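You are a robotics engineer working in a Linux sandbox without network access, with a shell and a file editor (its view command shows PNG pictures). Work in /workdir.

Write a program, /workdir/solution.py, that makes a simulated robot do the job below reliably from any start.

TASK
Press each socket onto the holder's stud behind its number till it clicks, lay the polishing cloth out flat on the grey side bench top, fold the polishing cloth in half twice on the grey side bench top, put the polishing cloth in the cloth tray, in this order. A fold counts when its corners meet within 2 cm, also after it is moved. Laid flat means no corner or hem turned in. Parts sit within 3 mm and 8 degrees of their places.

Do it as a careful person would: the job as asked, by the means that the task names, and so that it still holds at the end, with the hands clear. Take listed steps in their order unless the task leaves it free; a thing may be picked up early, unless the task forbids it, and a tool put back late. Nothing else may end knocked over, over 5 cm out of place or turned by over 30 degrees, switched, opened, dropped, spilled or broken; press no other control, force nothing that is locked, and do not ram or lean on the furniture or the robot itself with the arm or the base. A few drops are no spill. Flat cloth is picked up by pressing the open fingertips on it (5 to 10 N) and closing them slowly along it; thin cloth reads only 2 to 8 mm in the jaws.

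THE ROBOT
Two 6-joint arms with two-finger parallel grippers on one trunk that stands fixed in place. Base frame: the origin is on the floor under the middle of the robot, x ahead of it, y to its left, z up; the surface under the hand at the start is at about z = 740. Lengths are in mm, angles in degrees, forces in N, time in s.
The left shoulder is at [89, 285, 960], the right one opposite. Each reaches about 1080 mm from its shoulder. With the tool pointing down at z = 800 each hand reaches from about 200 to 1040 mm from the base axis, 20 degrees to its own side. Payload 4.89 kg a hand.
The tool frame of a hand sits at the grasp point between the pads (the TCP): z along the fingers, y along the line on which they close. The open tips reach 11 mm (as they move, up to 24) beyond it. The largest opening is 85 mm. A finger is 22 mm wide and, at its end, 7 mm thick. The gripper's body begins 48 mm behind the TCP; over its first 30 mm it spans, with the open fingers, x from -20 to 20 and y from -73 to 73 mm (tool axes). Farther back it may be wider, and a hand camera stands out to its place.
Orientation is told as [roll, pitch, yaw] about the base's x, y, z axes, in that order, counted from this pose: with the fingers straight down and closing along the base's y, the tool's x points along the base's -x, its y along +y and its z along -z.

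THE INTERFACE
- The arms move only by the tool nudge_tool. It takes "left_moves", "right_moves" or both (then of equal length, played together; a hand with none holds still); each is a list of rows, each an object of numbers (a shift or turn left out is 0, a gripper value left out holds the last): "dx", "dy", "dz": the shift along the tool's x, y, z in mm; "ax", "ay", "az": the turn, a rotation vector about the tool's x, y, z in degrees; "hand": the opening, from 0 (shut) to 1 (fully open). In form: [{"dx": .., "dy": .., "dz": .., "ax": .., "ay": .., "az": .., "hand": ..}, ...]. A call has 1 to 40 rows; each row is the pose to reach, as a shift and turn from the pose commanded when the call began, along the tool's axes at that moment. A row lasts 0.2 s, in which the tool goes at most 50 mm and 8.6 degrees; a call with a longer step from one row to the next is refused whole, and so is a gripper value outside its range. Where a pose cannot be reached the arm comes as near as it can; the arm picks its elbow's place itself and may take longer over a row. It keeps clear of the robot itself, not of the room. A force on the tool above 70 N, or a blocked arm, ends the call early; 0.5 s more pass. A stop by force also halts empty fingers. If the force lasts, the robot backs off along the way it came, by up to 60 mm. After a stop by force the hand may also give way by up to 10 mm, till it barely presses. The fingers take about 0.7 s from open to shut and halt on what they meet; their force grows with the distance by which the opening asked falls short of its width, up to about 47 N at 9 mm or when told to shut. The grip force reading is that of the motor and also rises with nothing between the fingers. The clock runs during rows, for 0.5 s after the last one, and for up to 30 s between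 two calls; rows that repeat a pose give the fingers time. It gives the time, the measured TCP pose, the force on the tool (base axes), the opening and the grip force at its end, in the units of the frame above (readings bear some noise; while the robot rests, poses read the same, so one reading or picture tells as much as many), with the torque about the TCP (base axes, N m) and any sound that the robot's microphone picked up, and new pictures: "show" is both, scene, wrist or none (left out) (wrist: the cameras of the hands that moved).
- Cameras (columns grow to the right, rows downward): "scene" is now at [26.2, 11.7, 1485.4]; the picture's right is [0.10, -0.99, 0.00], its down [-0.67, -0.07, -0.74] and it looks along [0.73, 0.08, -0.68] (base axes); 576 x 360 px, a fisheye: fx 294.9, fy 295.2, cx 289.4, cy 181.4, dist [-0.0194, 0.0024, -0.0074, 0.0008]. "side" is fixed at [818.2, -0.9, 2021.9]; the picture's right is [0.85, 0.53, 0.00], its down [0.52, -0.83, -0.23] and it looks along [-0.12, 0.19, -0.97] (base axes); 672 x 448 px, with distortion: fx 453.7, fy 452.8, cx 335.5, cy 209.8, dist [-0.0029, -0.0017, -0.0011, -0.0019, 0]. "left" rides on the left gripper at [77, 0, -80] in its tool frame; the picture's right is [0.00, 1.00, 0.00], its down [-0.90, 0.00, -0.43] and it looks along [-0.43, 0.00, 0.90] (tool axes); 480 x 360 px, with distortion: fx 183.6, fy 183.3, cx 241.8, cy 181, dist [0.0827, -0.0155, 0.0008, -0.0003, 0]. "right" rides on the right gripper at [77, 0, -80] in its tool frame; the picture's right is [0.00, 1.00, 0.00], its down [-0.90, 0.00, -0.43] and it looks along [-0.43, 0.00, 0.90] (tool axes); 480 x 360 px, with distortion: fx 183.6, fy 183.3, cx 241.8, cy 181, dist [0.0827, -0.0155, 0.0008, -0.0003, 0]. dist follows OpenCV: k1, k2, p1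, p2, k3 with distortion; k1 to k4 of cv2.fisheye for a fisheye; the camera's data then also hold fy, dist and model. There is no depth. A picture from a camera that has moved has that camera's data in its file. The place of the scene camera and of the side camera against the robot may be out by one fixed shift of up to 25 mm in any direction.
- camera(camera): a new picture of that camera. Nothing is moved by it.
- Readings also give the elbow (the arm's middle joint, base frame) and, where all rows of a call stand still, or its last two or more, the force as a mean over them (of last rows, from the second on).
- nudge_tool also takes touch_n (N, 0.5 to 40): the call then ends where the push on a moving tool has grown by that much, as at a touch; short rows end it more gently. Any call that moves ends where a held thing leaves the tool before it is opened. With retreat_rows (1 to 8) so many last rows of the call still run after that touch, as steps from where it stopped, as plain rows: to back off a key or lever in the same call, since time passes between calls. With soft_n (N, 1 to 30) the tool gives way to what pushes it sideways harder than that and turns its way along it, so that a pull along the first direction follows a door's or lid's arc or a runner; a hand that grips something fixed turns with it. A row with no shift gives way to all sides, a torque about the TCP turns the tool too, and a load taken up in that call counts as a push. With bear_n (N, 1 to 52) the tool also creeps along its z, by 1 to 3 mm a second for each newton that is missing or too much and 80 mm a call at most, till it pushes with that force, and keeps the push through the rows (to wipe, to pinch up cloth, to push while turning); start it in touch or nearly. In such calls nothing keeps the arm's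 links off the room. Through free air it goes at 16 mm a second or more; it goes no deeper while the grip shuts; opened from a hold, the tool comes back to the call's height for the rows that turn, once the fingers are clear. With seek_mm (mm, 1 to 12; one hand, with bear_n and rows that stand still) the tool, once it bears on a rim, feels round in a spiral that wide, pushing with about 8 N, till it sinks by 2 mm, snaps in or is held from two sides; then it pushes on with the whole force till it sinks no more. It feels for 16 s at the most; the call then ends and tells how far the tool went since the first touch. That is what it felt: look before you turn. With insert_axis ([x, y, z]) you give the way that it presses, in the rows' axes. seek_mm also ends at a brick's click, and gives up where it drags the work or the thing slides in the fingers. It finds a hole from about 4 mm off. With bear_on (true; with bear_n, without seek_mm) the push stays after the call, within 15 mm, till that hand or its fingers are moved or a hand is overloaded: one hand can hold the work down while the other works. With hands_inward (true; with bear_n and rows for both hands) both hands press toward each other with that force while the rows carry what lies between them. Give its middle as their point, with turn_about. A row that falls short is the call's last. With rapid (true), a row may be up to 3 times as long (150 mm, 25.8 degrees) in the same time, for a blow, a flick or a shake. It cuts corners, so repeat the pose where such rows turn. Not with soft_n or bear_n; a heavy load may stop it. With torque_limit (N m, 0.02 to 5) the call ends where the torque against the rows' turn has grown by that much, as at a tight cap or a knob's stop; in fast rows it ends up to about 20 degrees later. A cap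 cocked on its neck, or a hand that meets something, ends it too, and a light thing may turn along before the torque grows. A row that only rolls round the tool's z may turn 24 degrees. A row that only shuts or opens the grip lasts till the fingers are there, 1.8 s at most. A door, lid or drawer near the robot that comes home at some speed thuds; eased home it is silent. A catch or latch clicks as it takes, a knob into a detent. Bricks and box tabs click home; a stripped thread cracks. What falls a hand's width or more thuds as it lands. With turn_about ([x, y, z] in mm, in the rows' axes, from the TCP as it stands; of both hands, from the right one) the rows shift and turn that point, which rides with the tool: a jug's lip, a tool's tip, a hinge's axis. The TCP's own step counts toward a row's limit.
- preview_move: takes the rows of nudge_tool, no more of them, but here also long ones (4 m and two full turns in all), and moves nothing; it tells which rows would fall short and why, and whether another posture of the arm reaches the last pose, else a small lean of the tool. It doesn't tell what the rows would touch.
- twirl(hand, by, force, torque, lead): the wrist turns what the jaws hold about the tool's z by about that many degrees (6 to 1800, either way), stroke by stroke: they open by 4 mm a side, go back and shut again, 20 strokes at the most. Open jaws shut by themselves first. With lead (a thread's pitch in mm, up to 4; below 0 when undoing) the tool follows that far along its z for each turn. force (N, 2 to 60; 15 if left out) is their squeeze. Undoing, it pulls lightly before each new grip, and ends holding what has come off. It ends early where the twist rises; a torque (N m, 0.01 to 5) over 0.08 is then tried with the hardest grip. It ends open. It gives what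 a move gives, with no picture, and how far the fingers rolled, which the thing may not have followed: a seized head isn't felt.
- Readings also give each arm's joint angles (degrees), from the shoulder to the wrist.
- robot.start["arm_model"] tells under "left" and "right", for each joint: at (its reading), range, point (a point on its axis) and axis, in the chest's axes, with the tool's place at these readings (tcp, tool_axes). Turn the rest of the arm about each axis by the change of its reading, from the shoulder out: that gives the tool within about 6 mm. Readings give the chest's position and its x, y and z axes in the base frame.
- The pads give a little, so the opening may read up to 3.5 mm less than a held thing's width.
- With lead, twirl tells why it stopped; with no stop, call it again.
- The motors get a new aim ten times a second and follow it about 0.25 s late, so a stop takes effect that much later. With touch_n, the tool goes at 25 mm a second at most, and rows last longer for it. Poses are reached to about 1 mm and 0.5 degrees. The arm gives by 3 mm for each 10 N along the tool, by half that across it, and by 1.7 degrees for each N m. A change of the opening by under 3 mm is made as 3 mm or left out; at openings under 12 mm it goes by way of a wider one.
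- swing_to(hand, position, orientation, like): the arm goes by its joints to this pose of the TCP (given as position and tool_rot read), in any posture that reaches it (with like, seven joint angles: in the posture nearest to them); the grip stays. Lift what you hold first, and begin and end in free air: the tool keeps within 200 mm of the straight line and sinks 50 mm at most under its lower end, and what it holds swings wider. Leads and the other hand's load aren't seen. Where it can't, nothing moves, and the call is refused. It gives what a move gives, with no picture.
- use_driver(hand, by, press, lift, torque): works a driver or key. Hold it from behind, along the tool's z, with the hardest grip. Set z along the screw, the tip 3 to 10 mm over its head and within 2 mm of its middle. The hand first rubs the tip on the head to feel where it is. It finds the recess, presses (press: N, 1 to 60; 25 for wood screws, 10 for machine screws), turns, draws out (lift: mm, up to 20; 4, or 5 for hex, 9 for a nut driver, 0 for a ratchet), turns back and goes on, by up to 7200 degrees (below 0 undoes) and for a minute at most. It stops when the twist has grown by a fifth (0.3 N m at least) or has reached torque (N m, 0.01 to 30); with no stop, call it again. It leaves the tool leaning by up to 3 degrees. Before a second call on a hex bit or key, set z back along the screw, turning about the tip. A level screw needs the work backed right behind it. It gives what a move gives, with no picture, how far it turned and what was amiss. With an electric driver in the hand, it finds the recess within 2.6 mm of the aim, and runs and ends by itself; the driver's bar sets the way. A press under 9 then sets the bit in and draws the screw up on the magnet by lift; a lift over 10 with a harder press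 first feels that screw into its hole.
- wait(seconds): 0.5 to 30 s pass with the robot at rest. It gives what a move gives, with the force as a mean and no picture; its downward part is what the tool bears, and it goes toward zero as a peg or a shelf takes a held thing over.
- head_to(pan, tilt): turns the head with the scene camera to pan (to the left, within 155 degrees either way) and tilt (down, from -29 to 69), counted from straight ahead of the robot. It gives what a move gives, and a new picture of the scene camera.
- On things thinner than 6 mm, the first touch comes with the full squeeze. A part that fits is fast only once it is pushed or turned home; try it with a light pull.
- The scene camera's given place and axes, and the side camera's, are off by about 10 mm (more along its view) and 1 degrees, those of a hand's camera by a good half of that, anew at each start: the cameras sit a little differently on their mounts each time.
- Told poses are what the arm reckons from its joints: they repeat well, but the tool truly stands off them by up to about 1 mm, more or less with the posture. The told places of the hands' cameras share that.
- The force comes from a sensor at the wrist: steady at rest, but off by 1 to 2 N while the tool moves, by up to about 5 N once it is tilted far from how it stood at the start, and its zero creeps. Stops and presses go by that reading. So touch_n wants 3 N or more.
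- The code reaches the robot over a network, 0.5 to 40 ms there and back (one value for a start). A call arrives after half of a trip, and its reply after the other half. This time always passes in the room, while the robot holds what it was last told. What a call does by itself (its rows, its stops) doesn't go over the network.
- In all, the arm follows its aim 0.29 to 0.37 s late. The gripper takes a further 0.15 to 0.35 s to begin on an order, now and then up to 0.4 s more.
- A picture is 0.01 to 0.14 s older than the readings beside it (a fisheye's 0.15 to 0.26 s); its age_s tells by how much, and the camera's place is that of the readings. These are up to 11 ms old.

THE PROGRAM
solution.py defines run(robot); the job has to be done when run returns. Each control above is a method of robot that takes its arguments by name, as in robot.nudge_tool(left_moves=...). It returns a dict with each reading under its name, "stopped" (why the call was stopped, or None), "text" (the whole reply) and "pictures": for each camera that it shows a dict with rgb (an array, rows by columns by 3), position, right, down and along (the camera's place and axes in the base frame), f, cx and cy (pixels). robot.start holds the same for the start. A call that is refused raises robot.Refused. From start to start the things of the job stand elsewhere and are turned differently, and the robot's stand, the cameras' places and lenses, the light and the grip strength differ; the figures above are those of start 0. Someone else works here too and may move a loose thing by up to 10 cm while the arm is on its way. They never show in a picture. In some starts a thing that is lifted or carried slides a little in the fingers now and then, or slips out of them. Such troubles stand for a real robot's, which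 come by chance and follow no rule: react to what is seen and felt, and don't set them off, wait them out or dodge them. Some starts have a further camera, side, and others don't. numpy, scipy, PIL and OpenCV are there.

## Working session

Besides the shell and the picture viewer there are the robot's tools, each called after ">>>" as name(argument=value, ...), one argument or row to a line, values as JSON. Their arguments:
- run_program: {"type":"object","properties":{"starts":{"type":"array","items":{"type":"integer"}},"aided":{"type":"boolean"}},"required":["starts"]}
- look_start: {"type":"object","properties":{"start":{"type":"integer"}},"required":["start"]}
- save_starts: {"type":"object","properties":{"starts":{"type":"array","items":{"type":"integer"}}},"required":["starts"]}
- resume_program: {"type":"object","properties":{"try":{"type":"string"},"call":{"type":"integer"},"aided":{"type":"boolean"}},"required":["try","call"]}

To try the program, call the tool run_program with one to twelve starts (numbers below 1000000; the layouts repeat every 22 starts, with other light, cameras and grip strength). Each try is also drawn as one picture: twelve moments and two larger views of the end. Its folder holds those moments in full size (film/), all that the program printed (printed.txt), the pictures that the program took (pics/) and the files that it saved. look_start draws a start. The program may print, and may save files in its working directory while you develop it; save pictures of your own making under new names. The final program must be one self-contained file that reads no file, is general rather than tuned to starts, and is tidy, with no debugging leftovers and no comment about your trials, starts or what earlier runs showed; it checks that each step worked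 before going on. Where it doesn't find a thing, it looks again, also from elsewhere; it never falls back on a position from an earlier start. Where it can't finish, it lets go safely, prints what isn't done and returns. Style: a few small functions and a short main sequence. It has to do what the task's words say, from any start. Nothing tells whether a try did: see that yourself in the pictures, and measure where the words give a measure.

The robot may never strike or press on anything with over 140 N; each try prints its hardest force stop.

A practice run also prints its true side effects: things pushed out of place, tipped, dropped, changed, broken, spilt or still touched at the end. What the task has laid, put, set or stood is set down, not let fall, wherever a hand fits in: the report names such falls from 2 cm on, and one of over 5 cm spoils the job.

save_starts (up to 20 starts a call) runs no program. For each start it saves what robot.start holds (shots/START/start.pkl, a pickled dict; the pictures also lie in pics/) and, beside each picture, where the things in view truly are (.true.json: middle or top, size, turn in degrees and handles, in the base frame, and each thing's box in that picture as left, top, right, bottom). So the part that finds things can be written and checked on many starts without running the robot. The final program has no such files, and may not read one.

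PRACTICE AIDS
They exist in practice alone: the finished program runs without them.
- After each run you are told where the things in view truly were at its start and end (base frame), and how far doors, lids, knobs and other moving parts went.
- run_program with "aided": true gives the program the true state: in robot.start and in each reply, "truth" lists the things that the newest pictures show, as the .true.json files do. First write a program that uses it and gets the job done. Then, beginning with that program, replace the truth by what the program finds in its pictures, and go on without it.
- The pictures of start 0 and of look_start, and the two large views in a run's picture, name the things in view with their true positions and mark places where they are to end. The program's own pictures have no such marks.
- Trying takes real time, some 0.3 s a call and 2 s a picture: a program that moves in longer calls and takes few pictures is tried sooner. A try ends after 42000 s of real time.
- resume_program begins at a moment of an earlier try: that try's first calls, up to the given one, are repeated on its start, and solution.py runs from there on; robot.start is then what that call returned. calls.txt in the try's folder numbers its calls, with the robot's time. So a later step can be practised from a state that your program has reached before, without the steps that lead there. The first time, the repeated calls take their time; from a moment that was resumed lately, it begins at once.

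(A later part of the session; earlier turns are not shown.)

```bash
cd /workdir; cat src/a_motion.py src/b_view.py src/c_holder.py
```

```text
"""Presses the sockets onto their studs, then spreads, folds and stows the polishing cloth.

Lengths are in mm, angles in degrees, places in the robot's base frame.
"""
import contextlib
import itertools
import math
import re

import cv2
import numpy as np
from scipy import ndimage, optimize
from scipy.sparse import csgraph
from scipy.spatial.transform import Rotation

HANDS = ("left", "right")
SIDES = {"left": 1, "right": -1}
OPEN = 85.0
TOP = 740.0
AHEAD = np.array([1.0, 0.0])
UP = np.array([0.0, 0.0, 1.0])


class Trouble(Exception):
    """A step cannot be finished."""


# ---------------------------------------------------------------- geometry

def unit(v):
    return np.asarray(v, float) / np.linalg.norm(v)


def heading(degrees):
    return np.array([math.cos(math.radians(degrees)), math.sin(math.radians(degrees))])


def bearing(v):
    return math.degrees(math.atan2(v[1], v[0]))


def wrap(degrees, period=360.0):
    return (degrees + period / 2) % period - period / 2


def across(v):
    return np.array([-v[1], v[0]])


def at(xy, z):
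    return np.array([xy[0], xy[1], z], float)


def turn(axis, degrees):
    return Rotation.from_rotvec(unit(axis) * degrees, degrees=True).as_matrix()


def tool(yaw=0.0, pitch=0.0, roll=0.0):
    """Axes of a hand; without pitch and roll the fingers point straight down."""
    return Rotation.from_euler("xyz", [roll, pitch, yaw], degrees=True).as_matrix() @ np.diag([-1.0, 1.0, -1.0])


def between(a, b):
    """Rotation vector that turns axes a into axes b, told in a."""
    return Rotation.from_matrix(a.T @ b).as_rotvec(degrees=True)


def tip_reach(gap):
    """How far the fingertips stand beyond the grasp point at this opening."""
    return float(np.interp(gap, [15, 30, 45, 60, 85], [23.7, 23.0, 21.3, 18.3, 10.5]))


# ---------------------------------------------------------------- motion

class Arms:
    """Moves the hands to poses in the base frame and keeps the newest readings."""

    def __init__(self, robot):
        self.robot = robot
        self.reading = robot.start
        self.aim = {hand: self.pose(hand) for hand in HANDS}
        self.mount = np.zeros(6)
        self.halt_on_loss = True

    def pose(self, hand):
        roll, pitch, yaw = self.reading[hand + "_tool_rot"]
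        return np.array(self.reading[hand + "_position"], float), tool(yaw, pitch, roll)

    def gap(self, hand):
        return self.reading[hand + "_finger_gap"]

    def force(self, hand):
        return np.array(self.reading[hand + "_contact_force"], float)

    def heard(self, sound):
        return sound in self.reading["text"]

    def look(self, place=None, axes=None, gap=None, hand="left"):
        """Takes a picture with a hand's camera, from this pose of the hand."""
        if place is not None:
            self.travel({hand: (place, axes, gap)})
        return View(self.robot.camera(camera=hand)["pictures"][hand], self.mount * (hand == "left"))

    def travel(self, poses):
        """Goes through free air to {hand: (place, axes, gap)}, or as near as it can; high up, by the joints if the straight way is barred."""
        if self.go([poses], hold=1):
            return
        for hand, (place, axes, gap) in poses.items():
            if not self.move(hand, place, axes, gap, hold=1) and place[2] > TOP + 200:
                self.move(hand, self.aim[hand][0] + max(place[2] - self.aim[hand][0][2], 0) * UP)
                angles = Rotation.from_matrix(axes @ tool()).as_euler("xyz", degrees=True)
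                with contextlib.suppress(self.robot.Refused):
                    self.reading = self.robot.swing_to(hand=hand, position=place.tolist(), orientation=angles.tolist(),
                                                       like=list(self.robot.start[hand + "_joint angles"]))
                    self.aim[hand] = self.pose(hand)

    def can(self, legs):
        """Whether these legs are in reach and clear of the robot itself."""
        track = self._track(legs, 100)
        return len(track) <= 40 and "every row is in reach" in self.robot.preview_move(**self._moves(track))["text"]

    def move(self, hand, place=None, axes=None, gap=None, **options):
        return self.go([{hand: (place, axes, gap)}], **options)

    def must(self, legs, **options):
        """Like go, for moves without which the next ones would do harm."""
        if not self.go(legs, within=20, **options):
            raise Trouble("an arm did not get where it had to")

    def go(self, legs, step=45.0, hold=0, within=6, **options):
        """Plays legs of {hand: (place, axes, gap)}, where None keeps what was. True if all arrived."""
        track = self._track(legs, step)
        track += track[-1:] * hold
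        for first in range(0, len(track), 40):
            part = track[first:first + 40]
            self.reading = self.robot.nudge_tool(**self._moves(part), **options)
            arrived = not self.reading["stopped"]
            for hand, (place, axes, _) in part[-1].items():
                here = self.pose(hand)
                short = np.linalg.norm(here[0] - place) > within or np.linalg.norm(between(here[1], axes)) > 0.7 * within
                self.aim[hand] = here if short or self.reading["stopped"] or "bear_n" in options else (place, axes)
                arrived = arrived and (not short or "bear_n" in options)
            lost = re.search(r"row (\d+).*left the tool", self.reading["text"])
            if lost and not self.halt_on_loss:
                return self.go(track[first + int(lost[1]):] or track[-1:], step, within=within, **options)
            if not arrived:
                return False
        return True

    def _track(self, legs, step):
        now = {hand: self.aim[hand] for hand in HANDS if any(hand in leg for leg in legs)}
        track = []
        for leg in legs:
            moves = {}
            for hand, (start, axes) in now.items():
                place, end_axes, gap = leg.get(hand, (None, None, None))
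                moves[hand] = (np.zeros(3) if place is None else np.asarray(place, float) - start,
                               np.zeros(3) if end_axes is None else between(axes, end_axes), gap)
            rows = max(1, *(math.ceil(max(np.linalg.norm(shift) / step, np.linalg.norm(spin) / 8))
                            for shift, spin, _ in moves.values()))
            for share in np.arange(1, rows + 1) / rows:
                track.append({hand: (now[hand][0] + share * shift,
                                     now[hand][1] @ Rotation.from_rotvec(share * spin, degrees=True).as_matrix(), gap)
                              for hand, (shift, spin, gap) in moves.items()})
            now = {hand: poses[:2] for hand, poses in track[-1].items()}
        return track

    def _moves(self, track):
        return {hand + "_moves": [self._row(hand, *poses[hand]) for poses in track] for hand in track[0]}

    def _row(self, hand, place, axes, gap):
        start, start_axes = self.aim[hand]
        numbers = [*start_axes.T @ (place - start), *between(start_axes, axes)]
        row = dict(zip(("dx", "dy", "dz", "ax", "ay", "az"), map(float, numbers)))
        if gap is not None:
            row["hand"] = float(np.clip(gap / OPEN, 0, 1))
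        return row


# ---------------------------------------------------------------- pictures

class View:
    """A picture with its camera; mount is a correction (shift, turn) in the camera's own axes."""

    def __init__(self, picture, mount=np.zeros(6)):
        self.picture = picture
        self.rgb = np.asarray(picture["rgb"], np.float32)
        self.remount(mount)

    def remount(self, mount):
        told = np.column_stack([self.picture[name] for name in ("right", "down", "along")])
        self.place = np.asarray(self.picture["position"], float) + told @ mount[:3]
        self.axes = told @ Rotation.from_rotvec(mount[3:], degrees=True).as_matrix()
        return self

    def project(self, points):
        """Pixels of points in the base frame; what the lens cannot show goes off the picture."""
        x, y, z = np.moveaxis((np.asarray(points, float) - self.place) @ self.axes, -1, 0)
        hidden = z < 0.45 * np.hypot(x, y) + 1e-6
        z = np.where(hidden, 1e6, z)
        x, y = x / z, y / z
        r2 = x * x + y * y
        k = self.picture["dist"]
        if self.picture["model"] == "fisheye":
            r = np.sqrt(r2) + 1e-9
            angle = np.arctan(r)
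            scale = angle * np.polyval([k[3], k[2], k[1], k[0], 1], angle ** 2) / r
            x, y = x * scale, y * scale
        else:
            hidden = hidden | (r2 > 3.2)
            scale = np.polyval([k[4], k[1], k[0], 1], r2)
            x, y = (x * scale + 2 * k[2] * x * y + k[3] * (r2 + 2 * x * x),
                    y * scale + 2 * k[3] * x * y + k[2] * (r2 + 2 * y * y))
        pixels = np.stack([self.picture["f"] * x + self.picture["cx"], self.picture["fy"] * y + self.picture["cy"]], -1)
        pixels[hidden] = -100
        return pixels

    def sample(self, points, layer=None):
        """The picture, or a layer of its size, at these points; NaN off the picture."""
        pixels = self.project(points).astype(np.float32)
        grid = pixels.reshape(pixels.shape[0], -1, 2)
        values = cv2.remap(self.rgb if layer is None else layer, grid, None, cv2.INTER_LINEAR,
                           borderMode=cv2.BORDER_CONSTANT, borderValue=(np.nan,) * 3)
        return values.reshape(pixels.shape[:-1] + values.shape[2:])


class Chart:
    """A level grid of points: rows run along x, columns along y."""

    def __init__(self, middle, half, z, cell):
        self.cell = cell
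        self.origin = np.asarray(middle[:2], float) - half
        xs, ys = (self.origin[i] + np.arange(0, 2 * np.broadcast_to(half, 2)[i], cell) for i in range(2))
        self.points = np.stack(np.broadcast_arrays(xs[:, None], ys[None, :], float(z)), -1)

    def xy(self, pixels):
        """Places of (column, row) pixels."""
        return self.origin + np.asarray(pixels, float)[..., ::-1] * self.cell

    def pixels(self, xy):
        return ((np.asarray(xy, float)[..., :2] - self.origin) / self.cell)[..., ::-1]



# ---------------------------------------------------------------- the holder

# Middles of the number labels on the holder's plate; each stud stands straight behind its label.
LABELS = {**{number: (12.0, y) for number, y in zip((10, 11, 12, 13, 14, 15), np.linspace(105, -105, 6))},
          **{number: (-50.0, y) for number, y in zip((17, 19, 21, 22, 24), np.linspace(102, -102, 5))}}
STUD_BEHIND = 28.0
# Heights of the bench top, the pan's floor and the studs' tops, counted from the plate.
BENCH, PAN, STUD = -12.0, -8.0, 10.0
TALL = 38.0
# The left hand closes along x and leans to the right, which keeps its forearm off the wall beside the bench.
LEANED = turn([1, 0, 0], 28) @ tool(-90)


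def tint(rgb):
    """A colour without its brightness."""
    return rgb / (rgb.sum(-1, keepdims=True) + 1e-6)


def paint(samples):
    """The ground colour among samples of a patch with dark print on it."""
    samples = samples.reshape(-1, 3)
    samples = samples[np.isfinite(samples[:, 0])]
    if len(samples) == 0:
        return np.zeros(3)
    bright = samples.max(1)
    return np.median(samples[bright >= np.median(bright)], 0)


def find_labels(view, z):
    """Label-sized bright patches as (middle, direction of the long side, colour)."""
    chart = Chart(view.place[:2], min(1.3 * (view.place[2] - z), 420), z, 0.6)
    rgb = view.sample(chart.points)
    bright = np.nan_to_num(rgb.max(-1), nan=255)
    ground = cv2.morphologyEx(cv2.GaussianBlur(bright, (0, 0), 2), cv2.MORPH_OPEN, np.ones((45, 45), np.uint8))
    labels = []
    for ratio in (1.45, 1.22):
        mask = cv2.morphologyEx((bright > ratio * ground + 8).astype(np.uint8), cv2.MORPH_CLOSE, np.ones((5, 5), np.uint8))
        for contour in cv2.findContours(mask, cv2.RETR_LIST, cv2.CHAIN_APPROX_NONE)[0]:
            hull = cv2.convexHull(contour)
            box = cv2.minAreaRect(hull)
            short, long = np.sort(box[1]) * chart.cell
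            moments = cv2.moments(hull)
            if 15 < short < 23 and 27.5 < long < 37 and moments["m00"] > 0.86 * box[1][0] * box[1][1]:
                corners = chart.xy(cv2.boxPoints(box))
                middle = chart.xy(np.array([moments["m10"], moments["m01"]]) / moments["m00"])
                side = max(corners[1] - corners[0], corners[2] - corners[1], key=np.linalg.norm)
                if all(math.dist(middle, label[0]) > 8 for label in labels):
                    labels.append((middle, bearing(side), paint(rgb[cv2.fillConvexPoly(np.zeros_like(mask), hull, 1) > 0])))
    return labels


class Holder:
    """Where the holder stands, and the colours of its labels."""

    def __init__(self, z):
        self.z = z
        self.pose = None
        self.colours = {}

    def place(self, local, pose=None):
        x, y, yaw = self.pose if pose is None else pose
        return np.array([x, y]) + local[0] * heading(yaw) + local[1] * heading(yaw + 90)

    def stud(self, number):
        return self.place(np.add(LABELS[number], (STUD_BEHIND, 0)))

    def tops(self, numbers):
        """(number, top) of these sockets when they sit on their studs."""
        return [(number, at(self.stud(number), self.z + TALL)) for number in numbers]

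    def covers(self, xy, margin=0.0):
        return np.all([abs((xy[..., :2] - self.pose[:2]) @ heading(self.pose[2] + angle)) < half + margin for angle, half in ((0, 62), (90, 126))], 0)

    def off_wall(self, spot):
        return np.minimum(spot, (np.inf, self.pose[1] + 140))

    def match(self, view, least):
        """Fits the holder to the labels in a picture. Gives {number: label}, empty if too few fit."""
        labels = find_labels(view, self.z)
        slack = 0.03 if self.colours else 0.12
        best = (0, None, {})
        for (first, second), (one, other) in itertools.product(itertools.combinations(labels, 2), itertools.permutations(LABELS, 2)):
            span, local = second[0] - first[0], np.subtract(LABELS[other], LABELS[one])
            yaw, scale = wrap(bearing(span) - bearing(local)), math.hypot(*span) / math.hypot(*local)
            if abs(scale - 1) < slack and abs(wrap(first[1] - yaw - 90, 180)) < 8 and math.hypot(*local) > 45:
                pose = np.append((first[0] + second[0]) / 2 - self.place(np.add(LABELS[one], LABELS[other]) * scale / 2, (0, 0, yaw)), yaw)
                pairs = self._pair(labels, pose, scale)
                best = max(best, (sum(label[3] for label in pairs.values()), pose, pairs), key=lambda fit: fit[0])
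        _, pose, pairs = best
        if len(pairs) < least:
            return {}
        def misses(pose):
            return np.concatenate([self.place(LABELS[number], pose) - label[0] for number, label in pairs.items()])
        self.pose = optimize.least_squares(misses, pose, loss="soft_l1", f_scale=0.4).x
        return pairs

    def _pair(self, labels, pose, scale):
        """The labels that lie where this pose has them, each with how well it does."""
        places = np.array([self.place(np.multiply(local, scale), pose) for local in LABELS.values()])
        off = np.linalg.norm(places[:, None] - [label[0] for label in labels], axis=-1)
        return {number: (*labels[row.argmin()], 1 - (row.min() / 7) ** 2) for number, row in zip(LABELS, off) if row.min() < 5
                and (number not in self.colours or np.abs(tint(labels[row.argmin()][2]) - tint(self.colours[number])).max() < 0.06)}


def locate_holder(arms, holder):
    for height, spot in itertools.product((230, 300), ((770, 280), (770, 100), (900, 280), (620, 250), (770, -100))):
        if holder.match(arms.look(at(spot, TOP + height), tool(), OPEN), 5 if holder.colours else 9):
            return
    raise Trouble("the socket holder was not found")


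def calibrate(arms, holder):
    """Finds how the left camera sits on its hand, from views of the labels; notes their colours."""
    views = []
    for x, y, height, axes in ((0, 0, 150, tool()), (0, 0, 140, tool(70)), (10, -70, 90, tool()), (0, -40, 140, tool(-70)),
                               (-60, -100, 80, LEANED), (40, -80, 70, LEANED), (-20, -40, 110, LEANED)):
        view = arms.look(at(holder.pose[:2] + (x, y), holder.z + height), axes, OPEN)
        pairs = holder.match(view, 6)
        views.append((view, {number: view.project(at(label[0], holder.z)[None])[0] for number, label in pairs.items()}, holder.pose, pairs))
    views = [seen for seen in views if seen[1]]
    def misses(x):
        return np.concatenate([(view.remount(x[:6]).project(np.array([at(holder.place(LABELS[number], x[6:]), holder.z) for number in pixels]))
                                - list(pixels.values())).ravel() for view, pixels, _, _ in views])
    if len(views) < 5:
        return False
    fit = optimize.least_squares(misses, np.append(arms.mount, holder.pose))
    if fit.fun.std() > 1.0:
        return False
    arms.mount, holder.pose = fit.x[:6], fit.x[6:]
    holder.colours = {number: np.median([pairs[number][2] for *_, pairs in views if number in pairs], 0) for number in LABELS}
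    return True


def feel_plate(arms, holder):
    """Touches a label with the shut fingers to learn the plate's height."""
    spot = holder.place(LABELS[21])
    axes = tool(wrap(holder.pose[2] + 90, 180))
    arms.move("left", at(spot, holder.z + 45), axes, 0, hold=3)
    if arms.move("left", at(spot, holder.z + 5), step=2, touch_n=4):
        raise Trouble("the holder's plate was not felt")
    holder.z = arms.pose("left")[0][2] - tip_reach(0) + 0.3 * arms.force("left")[2]
    arms.move("left", at(spot, holder.z + 80))
```

```bash
cd /workdir; cat src/d_sockets.py src/e_fit.py
```

```text
# ---------------------------------------------------------------- seeing the sockets

CIRCLE = np.array([at(heading(angle), 0) for angle in range(0, 360, 10)])


def top_radius(number):
    return 0.59 * number + 1.85


def foot_radius(number):
    return max(top_radius(number), 11.0)


def rim_contrast(view, tops, number):
    """How much brighter than its surround a rim of this socket's size is, about each of the given middles."""
    radii = top_radius(number) + np.array([-1.1, 1.3])
    wall, outside = np.moveaxis(view.sample(tops[:, None, None] + radii[:, None, None] * CIRCLE).min(-1), 1, 0)
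    return np.clip(np.nan_to_num((wall - outside) / (wall + 10)), -0.2, 0.2).mean(-1)


def fit_rim(view, top, number, within=2.0):
    """Fits a circle to the edge of the socket's top near the given place. Gives its middle, and how well edge and size fit (up to 1)."""
    tops = Chart(top, within, top[2], 0.8).points.reshape(-1, 3)
    top = tops[rim_contrast(view, tops, number).argmax()]
    radii = top_radius(number) + np.arange(-2.5, 2.6, 0.2)
    grey = np.nan_to_num(view.sample(top + radii[:, None, None] * CIRCLE).min(-1)) + 10
    fall = -ndimage.gaussian_filter1d(grey, 2, axis=0, order=1, mode="nearest")
    edge = radii[fall.argmax(0)] - top_radius(number)
    sharp = fall.max(0) / grey.mean(0) > 0.012
    terms = np.column_stack([CIRCLE[:, :2], np.ones(len(CIRCLE))])
    circle = np.zeros(3)
    for spread in (1.0, 0.6, 0.4, 0.4):
        weights = sharp / (1 + ((edge - terms @ circle) / spread) ** 4) + 1e-3
        circle = np.linalg.lstsq(terms * weights[:, None], edge * weights, rcond=None)[0]
    return top + at(circle, 0), weights.mean() - 1.2 * circle[2] ** 2


def band_colour(view, top, number):
    facing = bearing(view.place - top)
    return paint(view.sample(np.array([[at(top[:2] + heading(facing + angle) * foot_radius(number), top[2] - depth)
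                                        for angle in range(-55, 56, 5)] for depth in range(24, 33)])))


def rim_candidates(view, number, z):
    """The places at that height that look most like this socket's rim."""
    chart = Chart(view.place[:2], 1.1 * (view.place[2] - z), z, 0.7)
    grey = np.log(np.nan_to_num(view.sample(chart.points).min(-1)) + 20)
    radius = np.hypot(*np.mgrid[-30:31, -30:31]) * chart.cell
    wall, outside = (np.exp(-((radius - top_radius(number) - step) / 0.9) ** 2) for step in (-1.1, 1.3))
    response = cv2.filter2D(grey, -1, wall / wall.sum() - outside / outside.sum())
    peaks = np.argwhere(response == ndimage.maximum_filter(response, 7))
    tops = chart.points[tuple(peaks[np.argsort(-response[tuple(peaks.T)])[:400]].T)]
    return tops[np.argsort(-rim_contrast(view, tops, number))[:8]]


def standing_sockets(views, holder, numbers, known, least):
    """Tells standing sockets by their rims' size and their bands' colour, away from the known (number, top). Gives {number: (top, None)}."""
    sightings = []
    for view, number, floor in itertools.product(views, numbers, (BENCH, PAN, 0)):
        for top in rim_candidates(view, number, holder.z + floor + TALL):
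            if holder.covers(top) == (floor == 0) and math.dist(top[:2], view.place[:2]) > 0.2 * (view.place[2] - top[2]):
                top, fit = fit_rim(view, top, number)
                stain = np.abs(tint(band_colour(view, top, number)) - tint(holder.colours[number])).sum()
                sightings.append((fit - 2 * stain ** 2 - 0.3 * stain, number, top))
    found = {}
    for score, number, top in sorted(sightings, key=lambda seen: -seen[0]):
        if score > least and number not in found and all(math.dist(top[:2], other[:2]) > 15 for _, other in known + standing(found)):
            found[number] = (top, None)
            dev.SCORES[number]=score
    return found


def hidden_by(view, points, tops):
    """Which of these level points the standing sockets, given as (number, top), hide."""
    hidden = np.zeros(points.shape[:2], bool)
    for (number, top), depth in itertools.product(tops, range(0, 39, 4)):
        scale = (view.place[2] - points[0, 0, 2]) / (view.place[2] - top[2] + depth)
        middle = view.place[:2] + (top - view.place)[:2] * scale
        hidden |= np.linalg.norm(points[..., :2] - middle, axis=-1) < foot_radius(number) * scale + 5
    return hidden


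def lying_socket(view, holder, number, tops, spread=0.8):
    """The likeliest place of this socket on its side as (score, middle, bearing of its open end). From 1 on, it is there."""
    r = foot_radius(number)
    chart = Chart(view.place[:2], spread * (view.place[2] - holder.z), holder.z + PAN + r, 1.0)
    rgb = view.sample(chart.points)
    bright = np.nan_to_num(rgb.max(-1))
    slopes = [cv2.Sobel(np.log(bright + 20), -1, dx, 1 - dx) for dx in (0, 1)]
    stain = np.nan_to_num(np.abs(tint(rgb) - tint(holder.colours[number])).sum(-1), nan=1)
    inked = (bright < 0.6 * cv2.morphologyEx(bright, cv2.MORPH_CLOSE, np.ones((7, 7), np.uint8))).astype(np.float32)
    alike = cv2.morphologyEx(np.exp(-(stain / 0.15) ** 2).astype(np.float32), cv2.MORPH_CLOSE, np.ones((5, 5), np.uint8))
    free = ~hidden_by(view, chart.points, tops) & (cv2.blur(bright, (25, 25)) > 0.6 * np.median(bright[bright > 0]))
    on_holder = holder.covers(chart.points, 12)
    scale = np.where(on_holder, 0.5, 0.62) * free
    grid = np.moveaxis(np.mgrid[-28:29, -28:29], 0, -1)
    best = (0.0, None, None)
    for angle in range(0, 360, 6):
        u, v = grid @ heading(angle), grid @ heading(angle + 90)
        def mean(layer, zone):
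            return cv2.filter2D(layer, -1, (zone / zone.sum()).astype(np.float32))
        lengthwise, crosswise = (np.minimum(np.abs(slopes[0] * c + slopes[1] * s), 1.0).astype(np.float32)
                                 for c, s in (heading(angle), heading(angle + 90)))
        width = np.where(u > 2, top_radius(number), r)
        band, body = (u > -15) & (u < -2) & (abs(v) < r - 1), (u > 3) & (u < 17) & (abs(v) < width - 1)
        around = (u > -22) & (u < 8) & (abs(v) < r + 6) & ((u < -17) | (u > 1) | (abs(v) > r + 1))
        flanks = np.minimum(*(mean(crosswise - lengthwise, (abs(u) < 17) & (abs(side * v - width) < 1.2)) for side in (1, -1)))
        ends = np.minimum(*(mean(lengthwise, (abs(u - end) < 2.2) & (abs(v) < width - 3)) for end in (-19, 19)))
        score = (mean(alike, band) - 0.7 * mean(alike, around) + flanks + ends + mean(crosswise - 2 * lengthwise, body)
                 + 3 * np.minimum(mean(inked, band), 0.1) - 3 * mean(inked, body)) * scale
        if score.max() > best[0]:
            best = (score.max(), chart.points[np.unravel_index(score.argmax(), score.shape)], angle)
    return best


def search(arms, holder, fitted, blanks, last=None):
    """Looks for the other sockets where the hand last was and before the holder, then all round. blanks are places where none lay after all.

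    Gives {number: (place, bearing if lying)}."""
    if last is not None and not holder.match(arms.look(at(holder.pose[:2], holder.z + 180), tool(), OPEN), 4):
        locate_holder(arms, holder)
    near = [] if last is None else [last[:2] + (-45, -90), last[:2] + (45, -20)]
    before = [holder.place(spot) for spot in ((-220, -170), (-120, -90), (-220, -10), (-120, 50))]
    around = [holder.place((x, y)) for x, side in ((-260, 1), (-130, -1), (0, 1), (120, -1)) for y in (-390, -260, -130, 0, 130)[::side]]
    numbers, known, found = set(LABELS) - set(fitted), holder.tops(fitted), {}
    for spots in (near + before, around):
        if len(found) < len(numbers):
            views = [arms.look(at(holder.off_wall(spot), holder.z + 95), LEANED, 60) for spot in spots]
            found.update(standing_sockets(views, holder, numbers - set(found), known + standing(found), 0.62))
            dev.log('STAND',{n:round(float(dev.SCORES[n]),2) for n in numbers if n in dev.SCORES and n in found})
            for number in numbers - set(found):
                score, *where = max((lying_socket(view, holder, number, known + blanks + standing(found)) for view in views), key=lambda seen: seen[0])
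                dev.log('SEEN',number,score*100,*where)
                if score >= 1:
                    found[number] = where
    return found


def standing(loose):
    return [(number, place) for number, (place, lying) in loose.items() if lying is None]


# ---------------------------------------------------------------- handling the sockets

GRIP_YAWS = (0, 15, -15, 30, -30, 45, -45, 65, -65, 90)


def obstacles(holder, loose, fitted):
    """Sockets as (place, radius)."""
    return ([(place[:2], foot_radius(number) if lying is None else 22.0) for number, (place, lying) in loose.items()]
            + [(holder.stud(number), foot_radius(number)) for number in fitted])


def low_way(start, end, circles, leftmost):
    """Corners of a short way that keeps out of the circles; None if there is none."""
    nodes = [start, end] + [middle + heading(angle) * (radius + 4) for middle, radius in circles for angle in range(0, 360, 45)]
    nodes = np.array(nodes[:2] + [node for node in nodes[2:] if node[1] < leftmost])
    steps = nodes[None] - nodes[:, None]
    lengths = np.linalg.norm(steps, axis=-1) + 1e-3
    free = np.ones(lengths.shape, bool)
    for middle, radius in circles:
        share = np.clip(((middle - nodes[:, None]) * steps).sum(-1) / lengths ** 2, 0, 1)
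        free &= np.linalg.norm(nodes[:, None] + share[..., None] * steps - middle, axis=-1) > radius
    total, onward = csgraph.dijkstra((lengths + 5) * free, indices=1, return_predecessors=True)
    if total[0] > 3 * lengths[0, 1] + 200:
        return None
    way = [onward[0]]
    while way[-1] != 1:
        way.append(onward[way[-1]])
    return nodes[way]


def holds(arms, number):
    return abs(arms.gap("left") - 2 * foot_radius(number)) < 4


def carry(arms, holder, number, held, goal, axes, others, slid=0):
    """Takes the held socket to above goal, low between the others where there is room. held is its top in the hand's axes."""
    place, now = arms.aim["left"]
    start = (place + now @ held)[:2]
    circles = [(middle, radius + foot_radius(number) + 14) for middle, radius in others]
    studs = [(stud, foot_radius(number) + 6) for stud in map(holder.stud, LABELS) if min(math.dist(stud, start), math.dist(stud, goal)) > 26]
    way = low_way(start, goal, circles + studs, holder.pose[1] + 150)
    low = holder.z + STUD + 7 + TALL + slid
    z = low if way is not None else low + 31
    tops = [at(corner, z) for corner in ([goal] if way is None else way)] + [at(goal, low)] * (way is None)
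    legs = [{"left": (at(start, z) - now @ held, None, None)}] + [{"left": (top - axes @ held, axes, None)} for top in tops]
    return arms.go(legs, step=24, hold=1) and holds(arms, number)


def let_go(arms, number):
    for _ in range(3):
        if arms.gap("left") < 2 or arms.move("left", gap=2 * foot_radius(number) + 11):
            break
    arms.move("left", arms.aim["left"][0] + 65 * UP, step=25)


def set_down(arms, number, depth=45):
    arms.move("left", arms.aim["left"][0] - depth * UP, step=2.5, touch_n=4)
    let_go(arms, number)


def grip_at(arms, number, place, axes, spare=12):
    """Comes down to this pose and closes on the socket. If it is not there, lets go and goes up again."""
    arms.move("left", place + 36 * UP, axes, 2 * foot_radius(number) + spare, step=25, hold=1)
    if arms.move("left", place, step=5, touch_n=6) or arms.pose("left")[0][2] < place[2] + 7:
        arms.move("left", gap=0)
    if holds(arms, number):
        return True
    let_go(arms, number)
    return False


def top_in_hand(arms, number, held):
    """Sees the held socket's top near where it is expected. Gives it in the hand's axes, and the picture."""
    view = View(arms.robot.camera(camera="left")["pictures"]["left"], arms.mount)
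    place, axes = arms.pose("left")
    return axes.T @ (fit_rim(view, place + axes @ held, number, 5)[0] - place), view


def take(arms, holder, number, top, loose, fitted):
    """Grips a standing socket, and notes where its neighbours are by now. Gives its top in the hand's axes, or None."""
    def room(yaw):
        fingers = [top[:2] + side * heading(yaw) * (foot_radius(number) + 9) + heading(yaw + 90) * along for side in (1, -1) for along in (-15, -4, 7)]
        return min([12] + [math.dist(finger, middle) - radius for finger in fingers for middle, radius in obstacles(holder, loose, fitted)])
    yaw = max(GRIP_YAWS, key=room)
    axes = turn(UP, yaw) @ LEANED
    offset = -13 * UP - 11.5 * axes[:, 2]
    above = at(top, holder.z + TALL + (64 if holder.covers(top, 60) else 54)) + offset
    views = [arms.look(above + at(shift * heading(yaw), 0), axes, 2 * foot_radius(number) + 12) for shift in (-70, 0)]
    seen = standing_sockets(views, holder, [number, *loose], holder.tops(fitted), 0.8)
    loose.update({other: where for other, where in seen.items() if other != number and math.dist(where[0][:2], loose[other][0][:2]) > 5})
    pairs = [[fit_rim(view, at(top, holder.z + floor + TALL), number, 8) for view in views] for floor in ((0,) if holder.covers(top) else (BENCH, PAN))]
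    (first, one), (second, other) = min(pairs, key=lambda pair: math.dist(pair[0][0], pair[1][0]))
    dev.log('TAKE',first,second,one*100,other*100,yaw)
    if min(one, other) < 0.3 or max(one, other) < 0.65 or math.dist(first, second) > 4 or room(yaw) < min(4, max(map(room, GRIP_YAWS))):
        return None
    top = (first + second) / 2
    if not grip_at(arms, number, at(top, max(top[2] - 3, holder.z + PAN + TALL)) + offset, axes):
        return None
    place, axes = arms.pose("left")
    return top_in_hand(arms, number, axes.T @ (top - place))[0]


def press_top(arms, holder, number, spot):
    """Presses a socket that has started on its stud with the fingertips' lower edge. True if it clicks, or sits home already."""
    axes = turn(UP, holder.pose[2]) @ LEANED
    gap = max(1.1 * number - 6, 4)
    home = at(spot, holder.z + TALL) - tip_reach(gap) * axes[:, 2] + 11 * axes[:, 0]
    arms.move("left", home + 50 * UP, axes, gap, hold=2)
    arms.move("left", home + 22 * UP)
    arms.move("left", home - 25 * UP, step=3.5, touch_n=40)
    clicked, height = arms.heard("snap"), arms.pose("left")[0][2] - home[2]
    dev.log('TOP40',clicked,height)
    if not clicked and 1.6 < height < 7:
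        arms.move("left", home + (height - 26) * UP, step=3, hold=2)
        clicked = arms.heard("snap")
        dev.log('TOP60',clicked,height,arms.force('left'))
    arms.move("left", home + 55 * UP)
    return clicked or arms.heard("snap") or abs(height) < 1.6


def feel_for_stud(arms, holder, held):
    """Lowers the held socket and feels round with it. True if it has started on a stud."""
    arms.move("left", arms.aim["left"][0] - 20 * UP, step=2, touch_n=4)
    z=arms.pose("left")[0]
    arms.move("left", hold=2, bear_n=15, seek_mm=4, insert_axis=(arms.aim["left"][1].T @ -UP).tolist())
    place, axes = arms.pose("left")
    depth = holder.z + STUD + TALL - (place + axes @ held)[2]
    dev.log('PROBE',arms.pose("left")[0]-z,arms.heard('it sank'),depth)
    return arms.heard("it sank") or arms.heard("snap") or 2.5 < depth < 8


def press_on(arms, holder, number, held):
    """Lets go of a socket that has started on its stud and presses it home; if it jams, eases it and presses again."""
    for tries_left in (2, 1, 0):
        place, axes = arms.pose("left")
        clicked = arms.heard("snap")
        let_go(arms, number)
        if clicked or press_top(arms, holder, number, place + axes @ held):
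            return True
        if not tries_left or not grip_at(arms, number, place, axes):
            return False
        feel_for_stud(arms, holder, held)


def fit(arms, holder, number, top, loose, fitted):
    """Takes a standing socket to its stud and presses it on. True if it clicked."""
    if math.dist(top[:2], holder.stud(number)) < 3:
        return press_top(arms, holder, number, top)
    held = take(arms, holder, number, top, loose, fitted)
    if held is None:
        return False
    others = obstacles(holder, loose, fitted)
    grip = arms.aim["left"][1]
    lookout = holder.place((-81, min(LABELS[number][1], 10)))
    if carry(arms, holder, number, held, lookout, turn(UP, holder.pose[2]) @ LEANED, others):
        seen, view = top_in_hand(arms, number, held)
        dev.log('HELD',seen-held)
        if (holder.match(view, 3) and math.dist(seen, held) < 1.5
                and carry(arms, holder, number, seen, holder.stud(number), turn(UP, holder.pose[2]) @ LEANED, others)
                and feel_for_stud(arms, holder, seen)):
            return press_on(arms, holder, number, seen)
    dev.log('BACK',arms.gap('left'))
    if arms.gap("left") > 8:
        carry(arms, holder, number, held, top[:2], grip, others, slid=0 if holds(arms, number) else 18)
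        set_down(arms, number, 65)
    else:
        let_go(arms, number)
    return False


def grip_lying(arms, number, middle, axes):
    """Closes the hand across a lying socket, the fingertips just above what it lies on."""
    lowest = 11 * abs(axes[2, 0]) + (foot_radius(number) + 17) * abs(axes[2, 1])
    place = middle - axes[:, 2] * (tip_reach(30) - (foot_radius(number) - 2 - lowest) / -axes[2, 2])
    arms.go([{"left": (place + 110 * UP, tool(), None)}, {"left": (None, axes, None)}])
    return grip_at(arms, number, place, axes, 20)


def swing_socket(arms, number, middle, goal, spin, height):
    """Lifts the gripped socket's middle to that height, turns it by spin on the way to above goal, and sets it down."""
    place, axes = arms.aim["left"]
    legs = []
    for share in np.linspace(0, 1, 7):
        part = Rotation.from_rotvec(share * Rotation.from_matrix(spin).as_rotvec()).as_matrix()
        legs.append({"left": (at(middle[:2] + share * (goal - middle[:2]), height) + part @ (place - middle), part @ axes, None)})
    arms.go(legs, step=20)
    if holds(arms, number):
        set_down(arms, number, height - middle[2] + 15)
    else:
        let_go(arms, number)


def right_up(arms, holder, number, middle, spot, known):
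    """Lays a lying socket at the free spot with its open end to the robot; if it lies so and there is room, stands it up.

    False if no socket lies there."""
    view = arms.look(at(holder.off_wall(middle[:2] + (0, -45)), holder.z + 60), LEANED, OPEN)
    score, seen, open_end = lying_socket(view, holder, number, known, 0.5)
    dev.log('LYING',number,score*100,seen,open_end)
    if score < 0.9 or math.dist(seen, middle) > 25:
        return False
    middle = seen + UP * -PAN * holder.covers(seen)
    crowded = any(not holder.covers(top) and math.dist(top[:2], spot) < 130 for _, top in known)
    yaw = wrap(open_end - 180)
    if not crowded and abs(yaw) < 30 and math.dist(middle[:2], spot) < 40:
        if grip_lying(arms, number, middle + 4 * at(heading(yaw), 0), tool(yaw, -35)):
            spin = turn(UP, -90 - yaw) @ turn(at(heading(yaw + 90), 0), 90)
            swing_socket(arms, number, middle, spot + (0, 40), spin, holder.z + 32)
        return True
    grip, spin = (yaw, -yaw) if abs(yaw) < 135 else (wrap(yaw + 180), -math.copysign(90, yaw))
    lean = 0 if middle[1] < holder.pose[1] + 40 else 12 + 16 * abs(heading(open_end)[1])
    if grip_lying(arms, number, middle + 4 * at(heading(yaw), 0), turn([1, 0, 0], lean) @ tool(grip)):
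        swing_socket(arms, number, middle, spot, turn(UP, spin), holder.z + (62 if crowded or holder.covers(middle) else 36))
    return True


def fit_sockets(arms, holder):
    """Gives the numbers of the sockets that could not be fitted."""
    fitted, tries, blanks = [], dict.fromkeys(LABELS, 0), []
    def urgency(number):
        place, lying = loose[number]
        return lying is None or holder.covers(place, 35), holder.covers(place, 35), -tries[number] // 3, LABELS[number][0], round(place[0] / 50)
    loose = search(arms, holder, fitted, blanks)
    homes = {number: place[:2] for number, (place, _) in loose.items()}
    while loose and sum(tries.values()) < 45:
        number = max(loose, key=urgency)
        tries[number] += 1
        place, lying = loose.pop(number)
        dev.log('NEXT',number,place,lying)
        if lying is None and fit(arms, holder, number, place, loose, fitted):
            fitted.append(number)
            if loose or len(fitted) == len(LABELS):
                continue
        elif lying is not None:
            spot = homes[number] if standing(loose) and number in homes else np.mean(list(homes.values()), 0) - (0, 40)
            if not right_up(arms, holder, number, place, spot, holder.tops(fitted) + blanks + standing(loose)):
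                blanks.append((number, place + 15 * UP))
        loose = search(arms, holder, fitted, blanks, arms.pose("left")[0])
    return [number for number in LABELS if number not in fitted]
```

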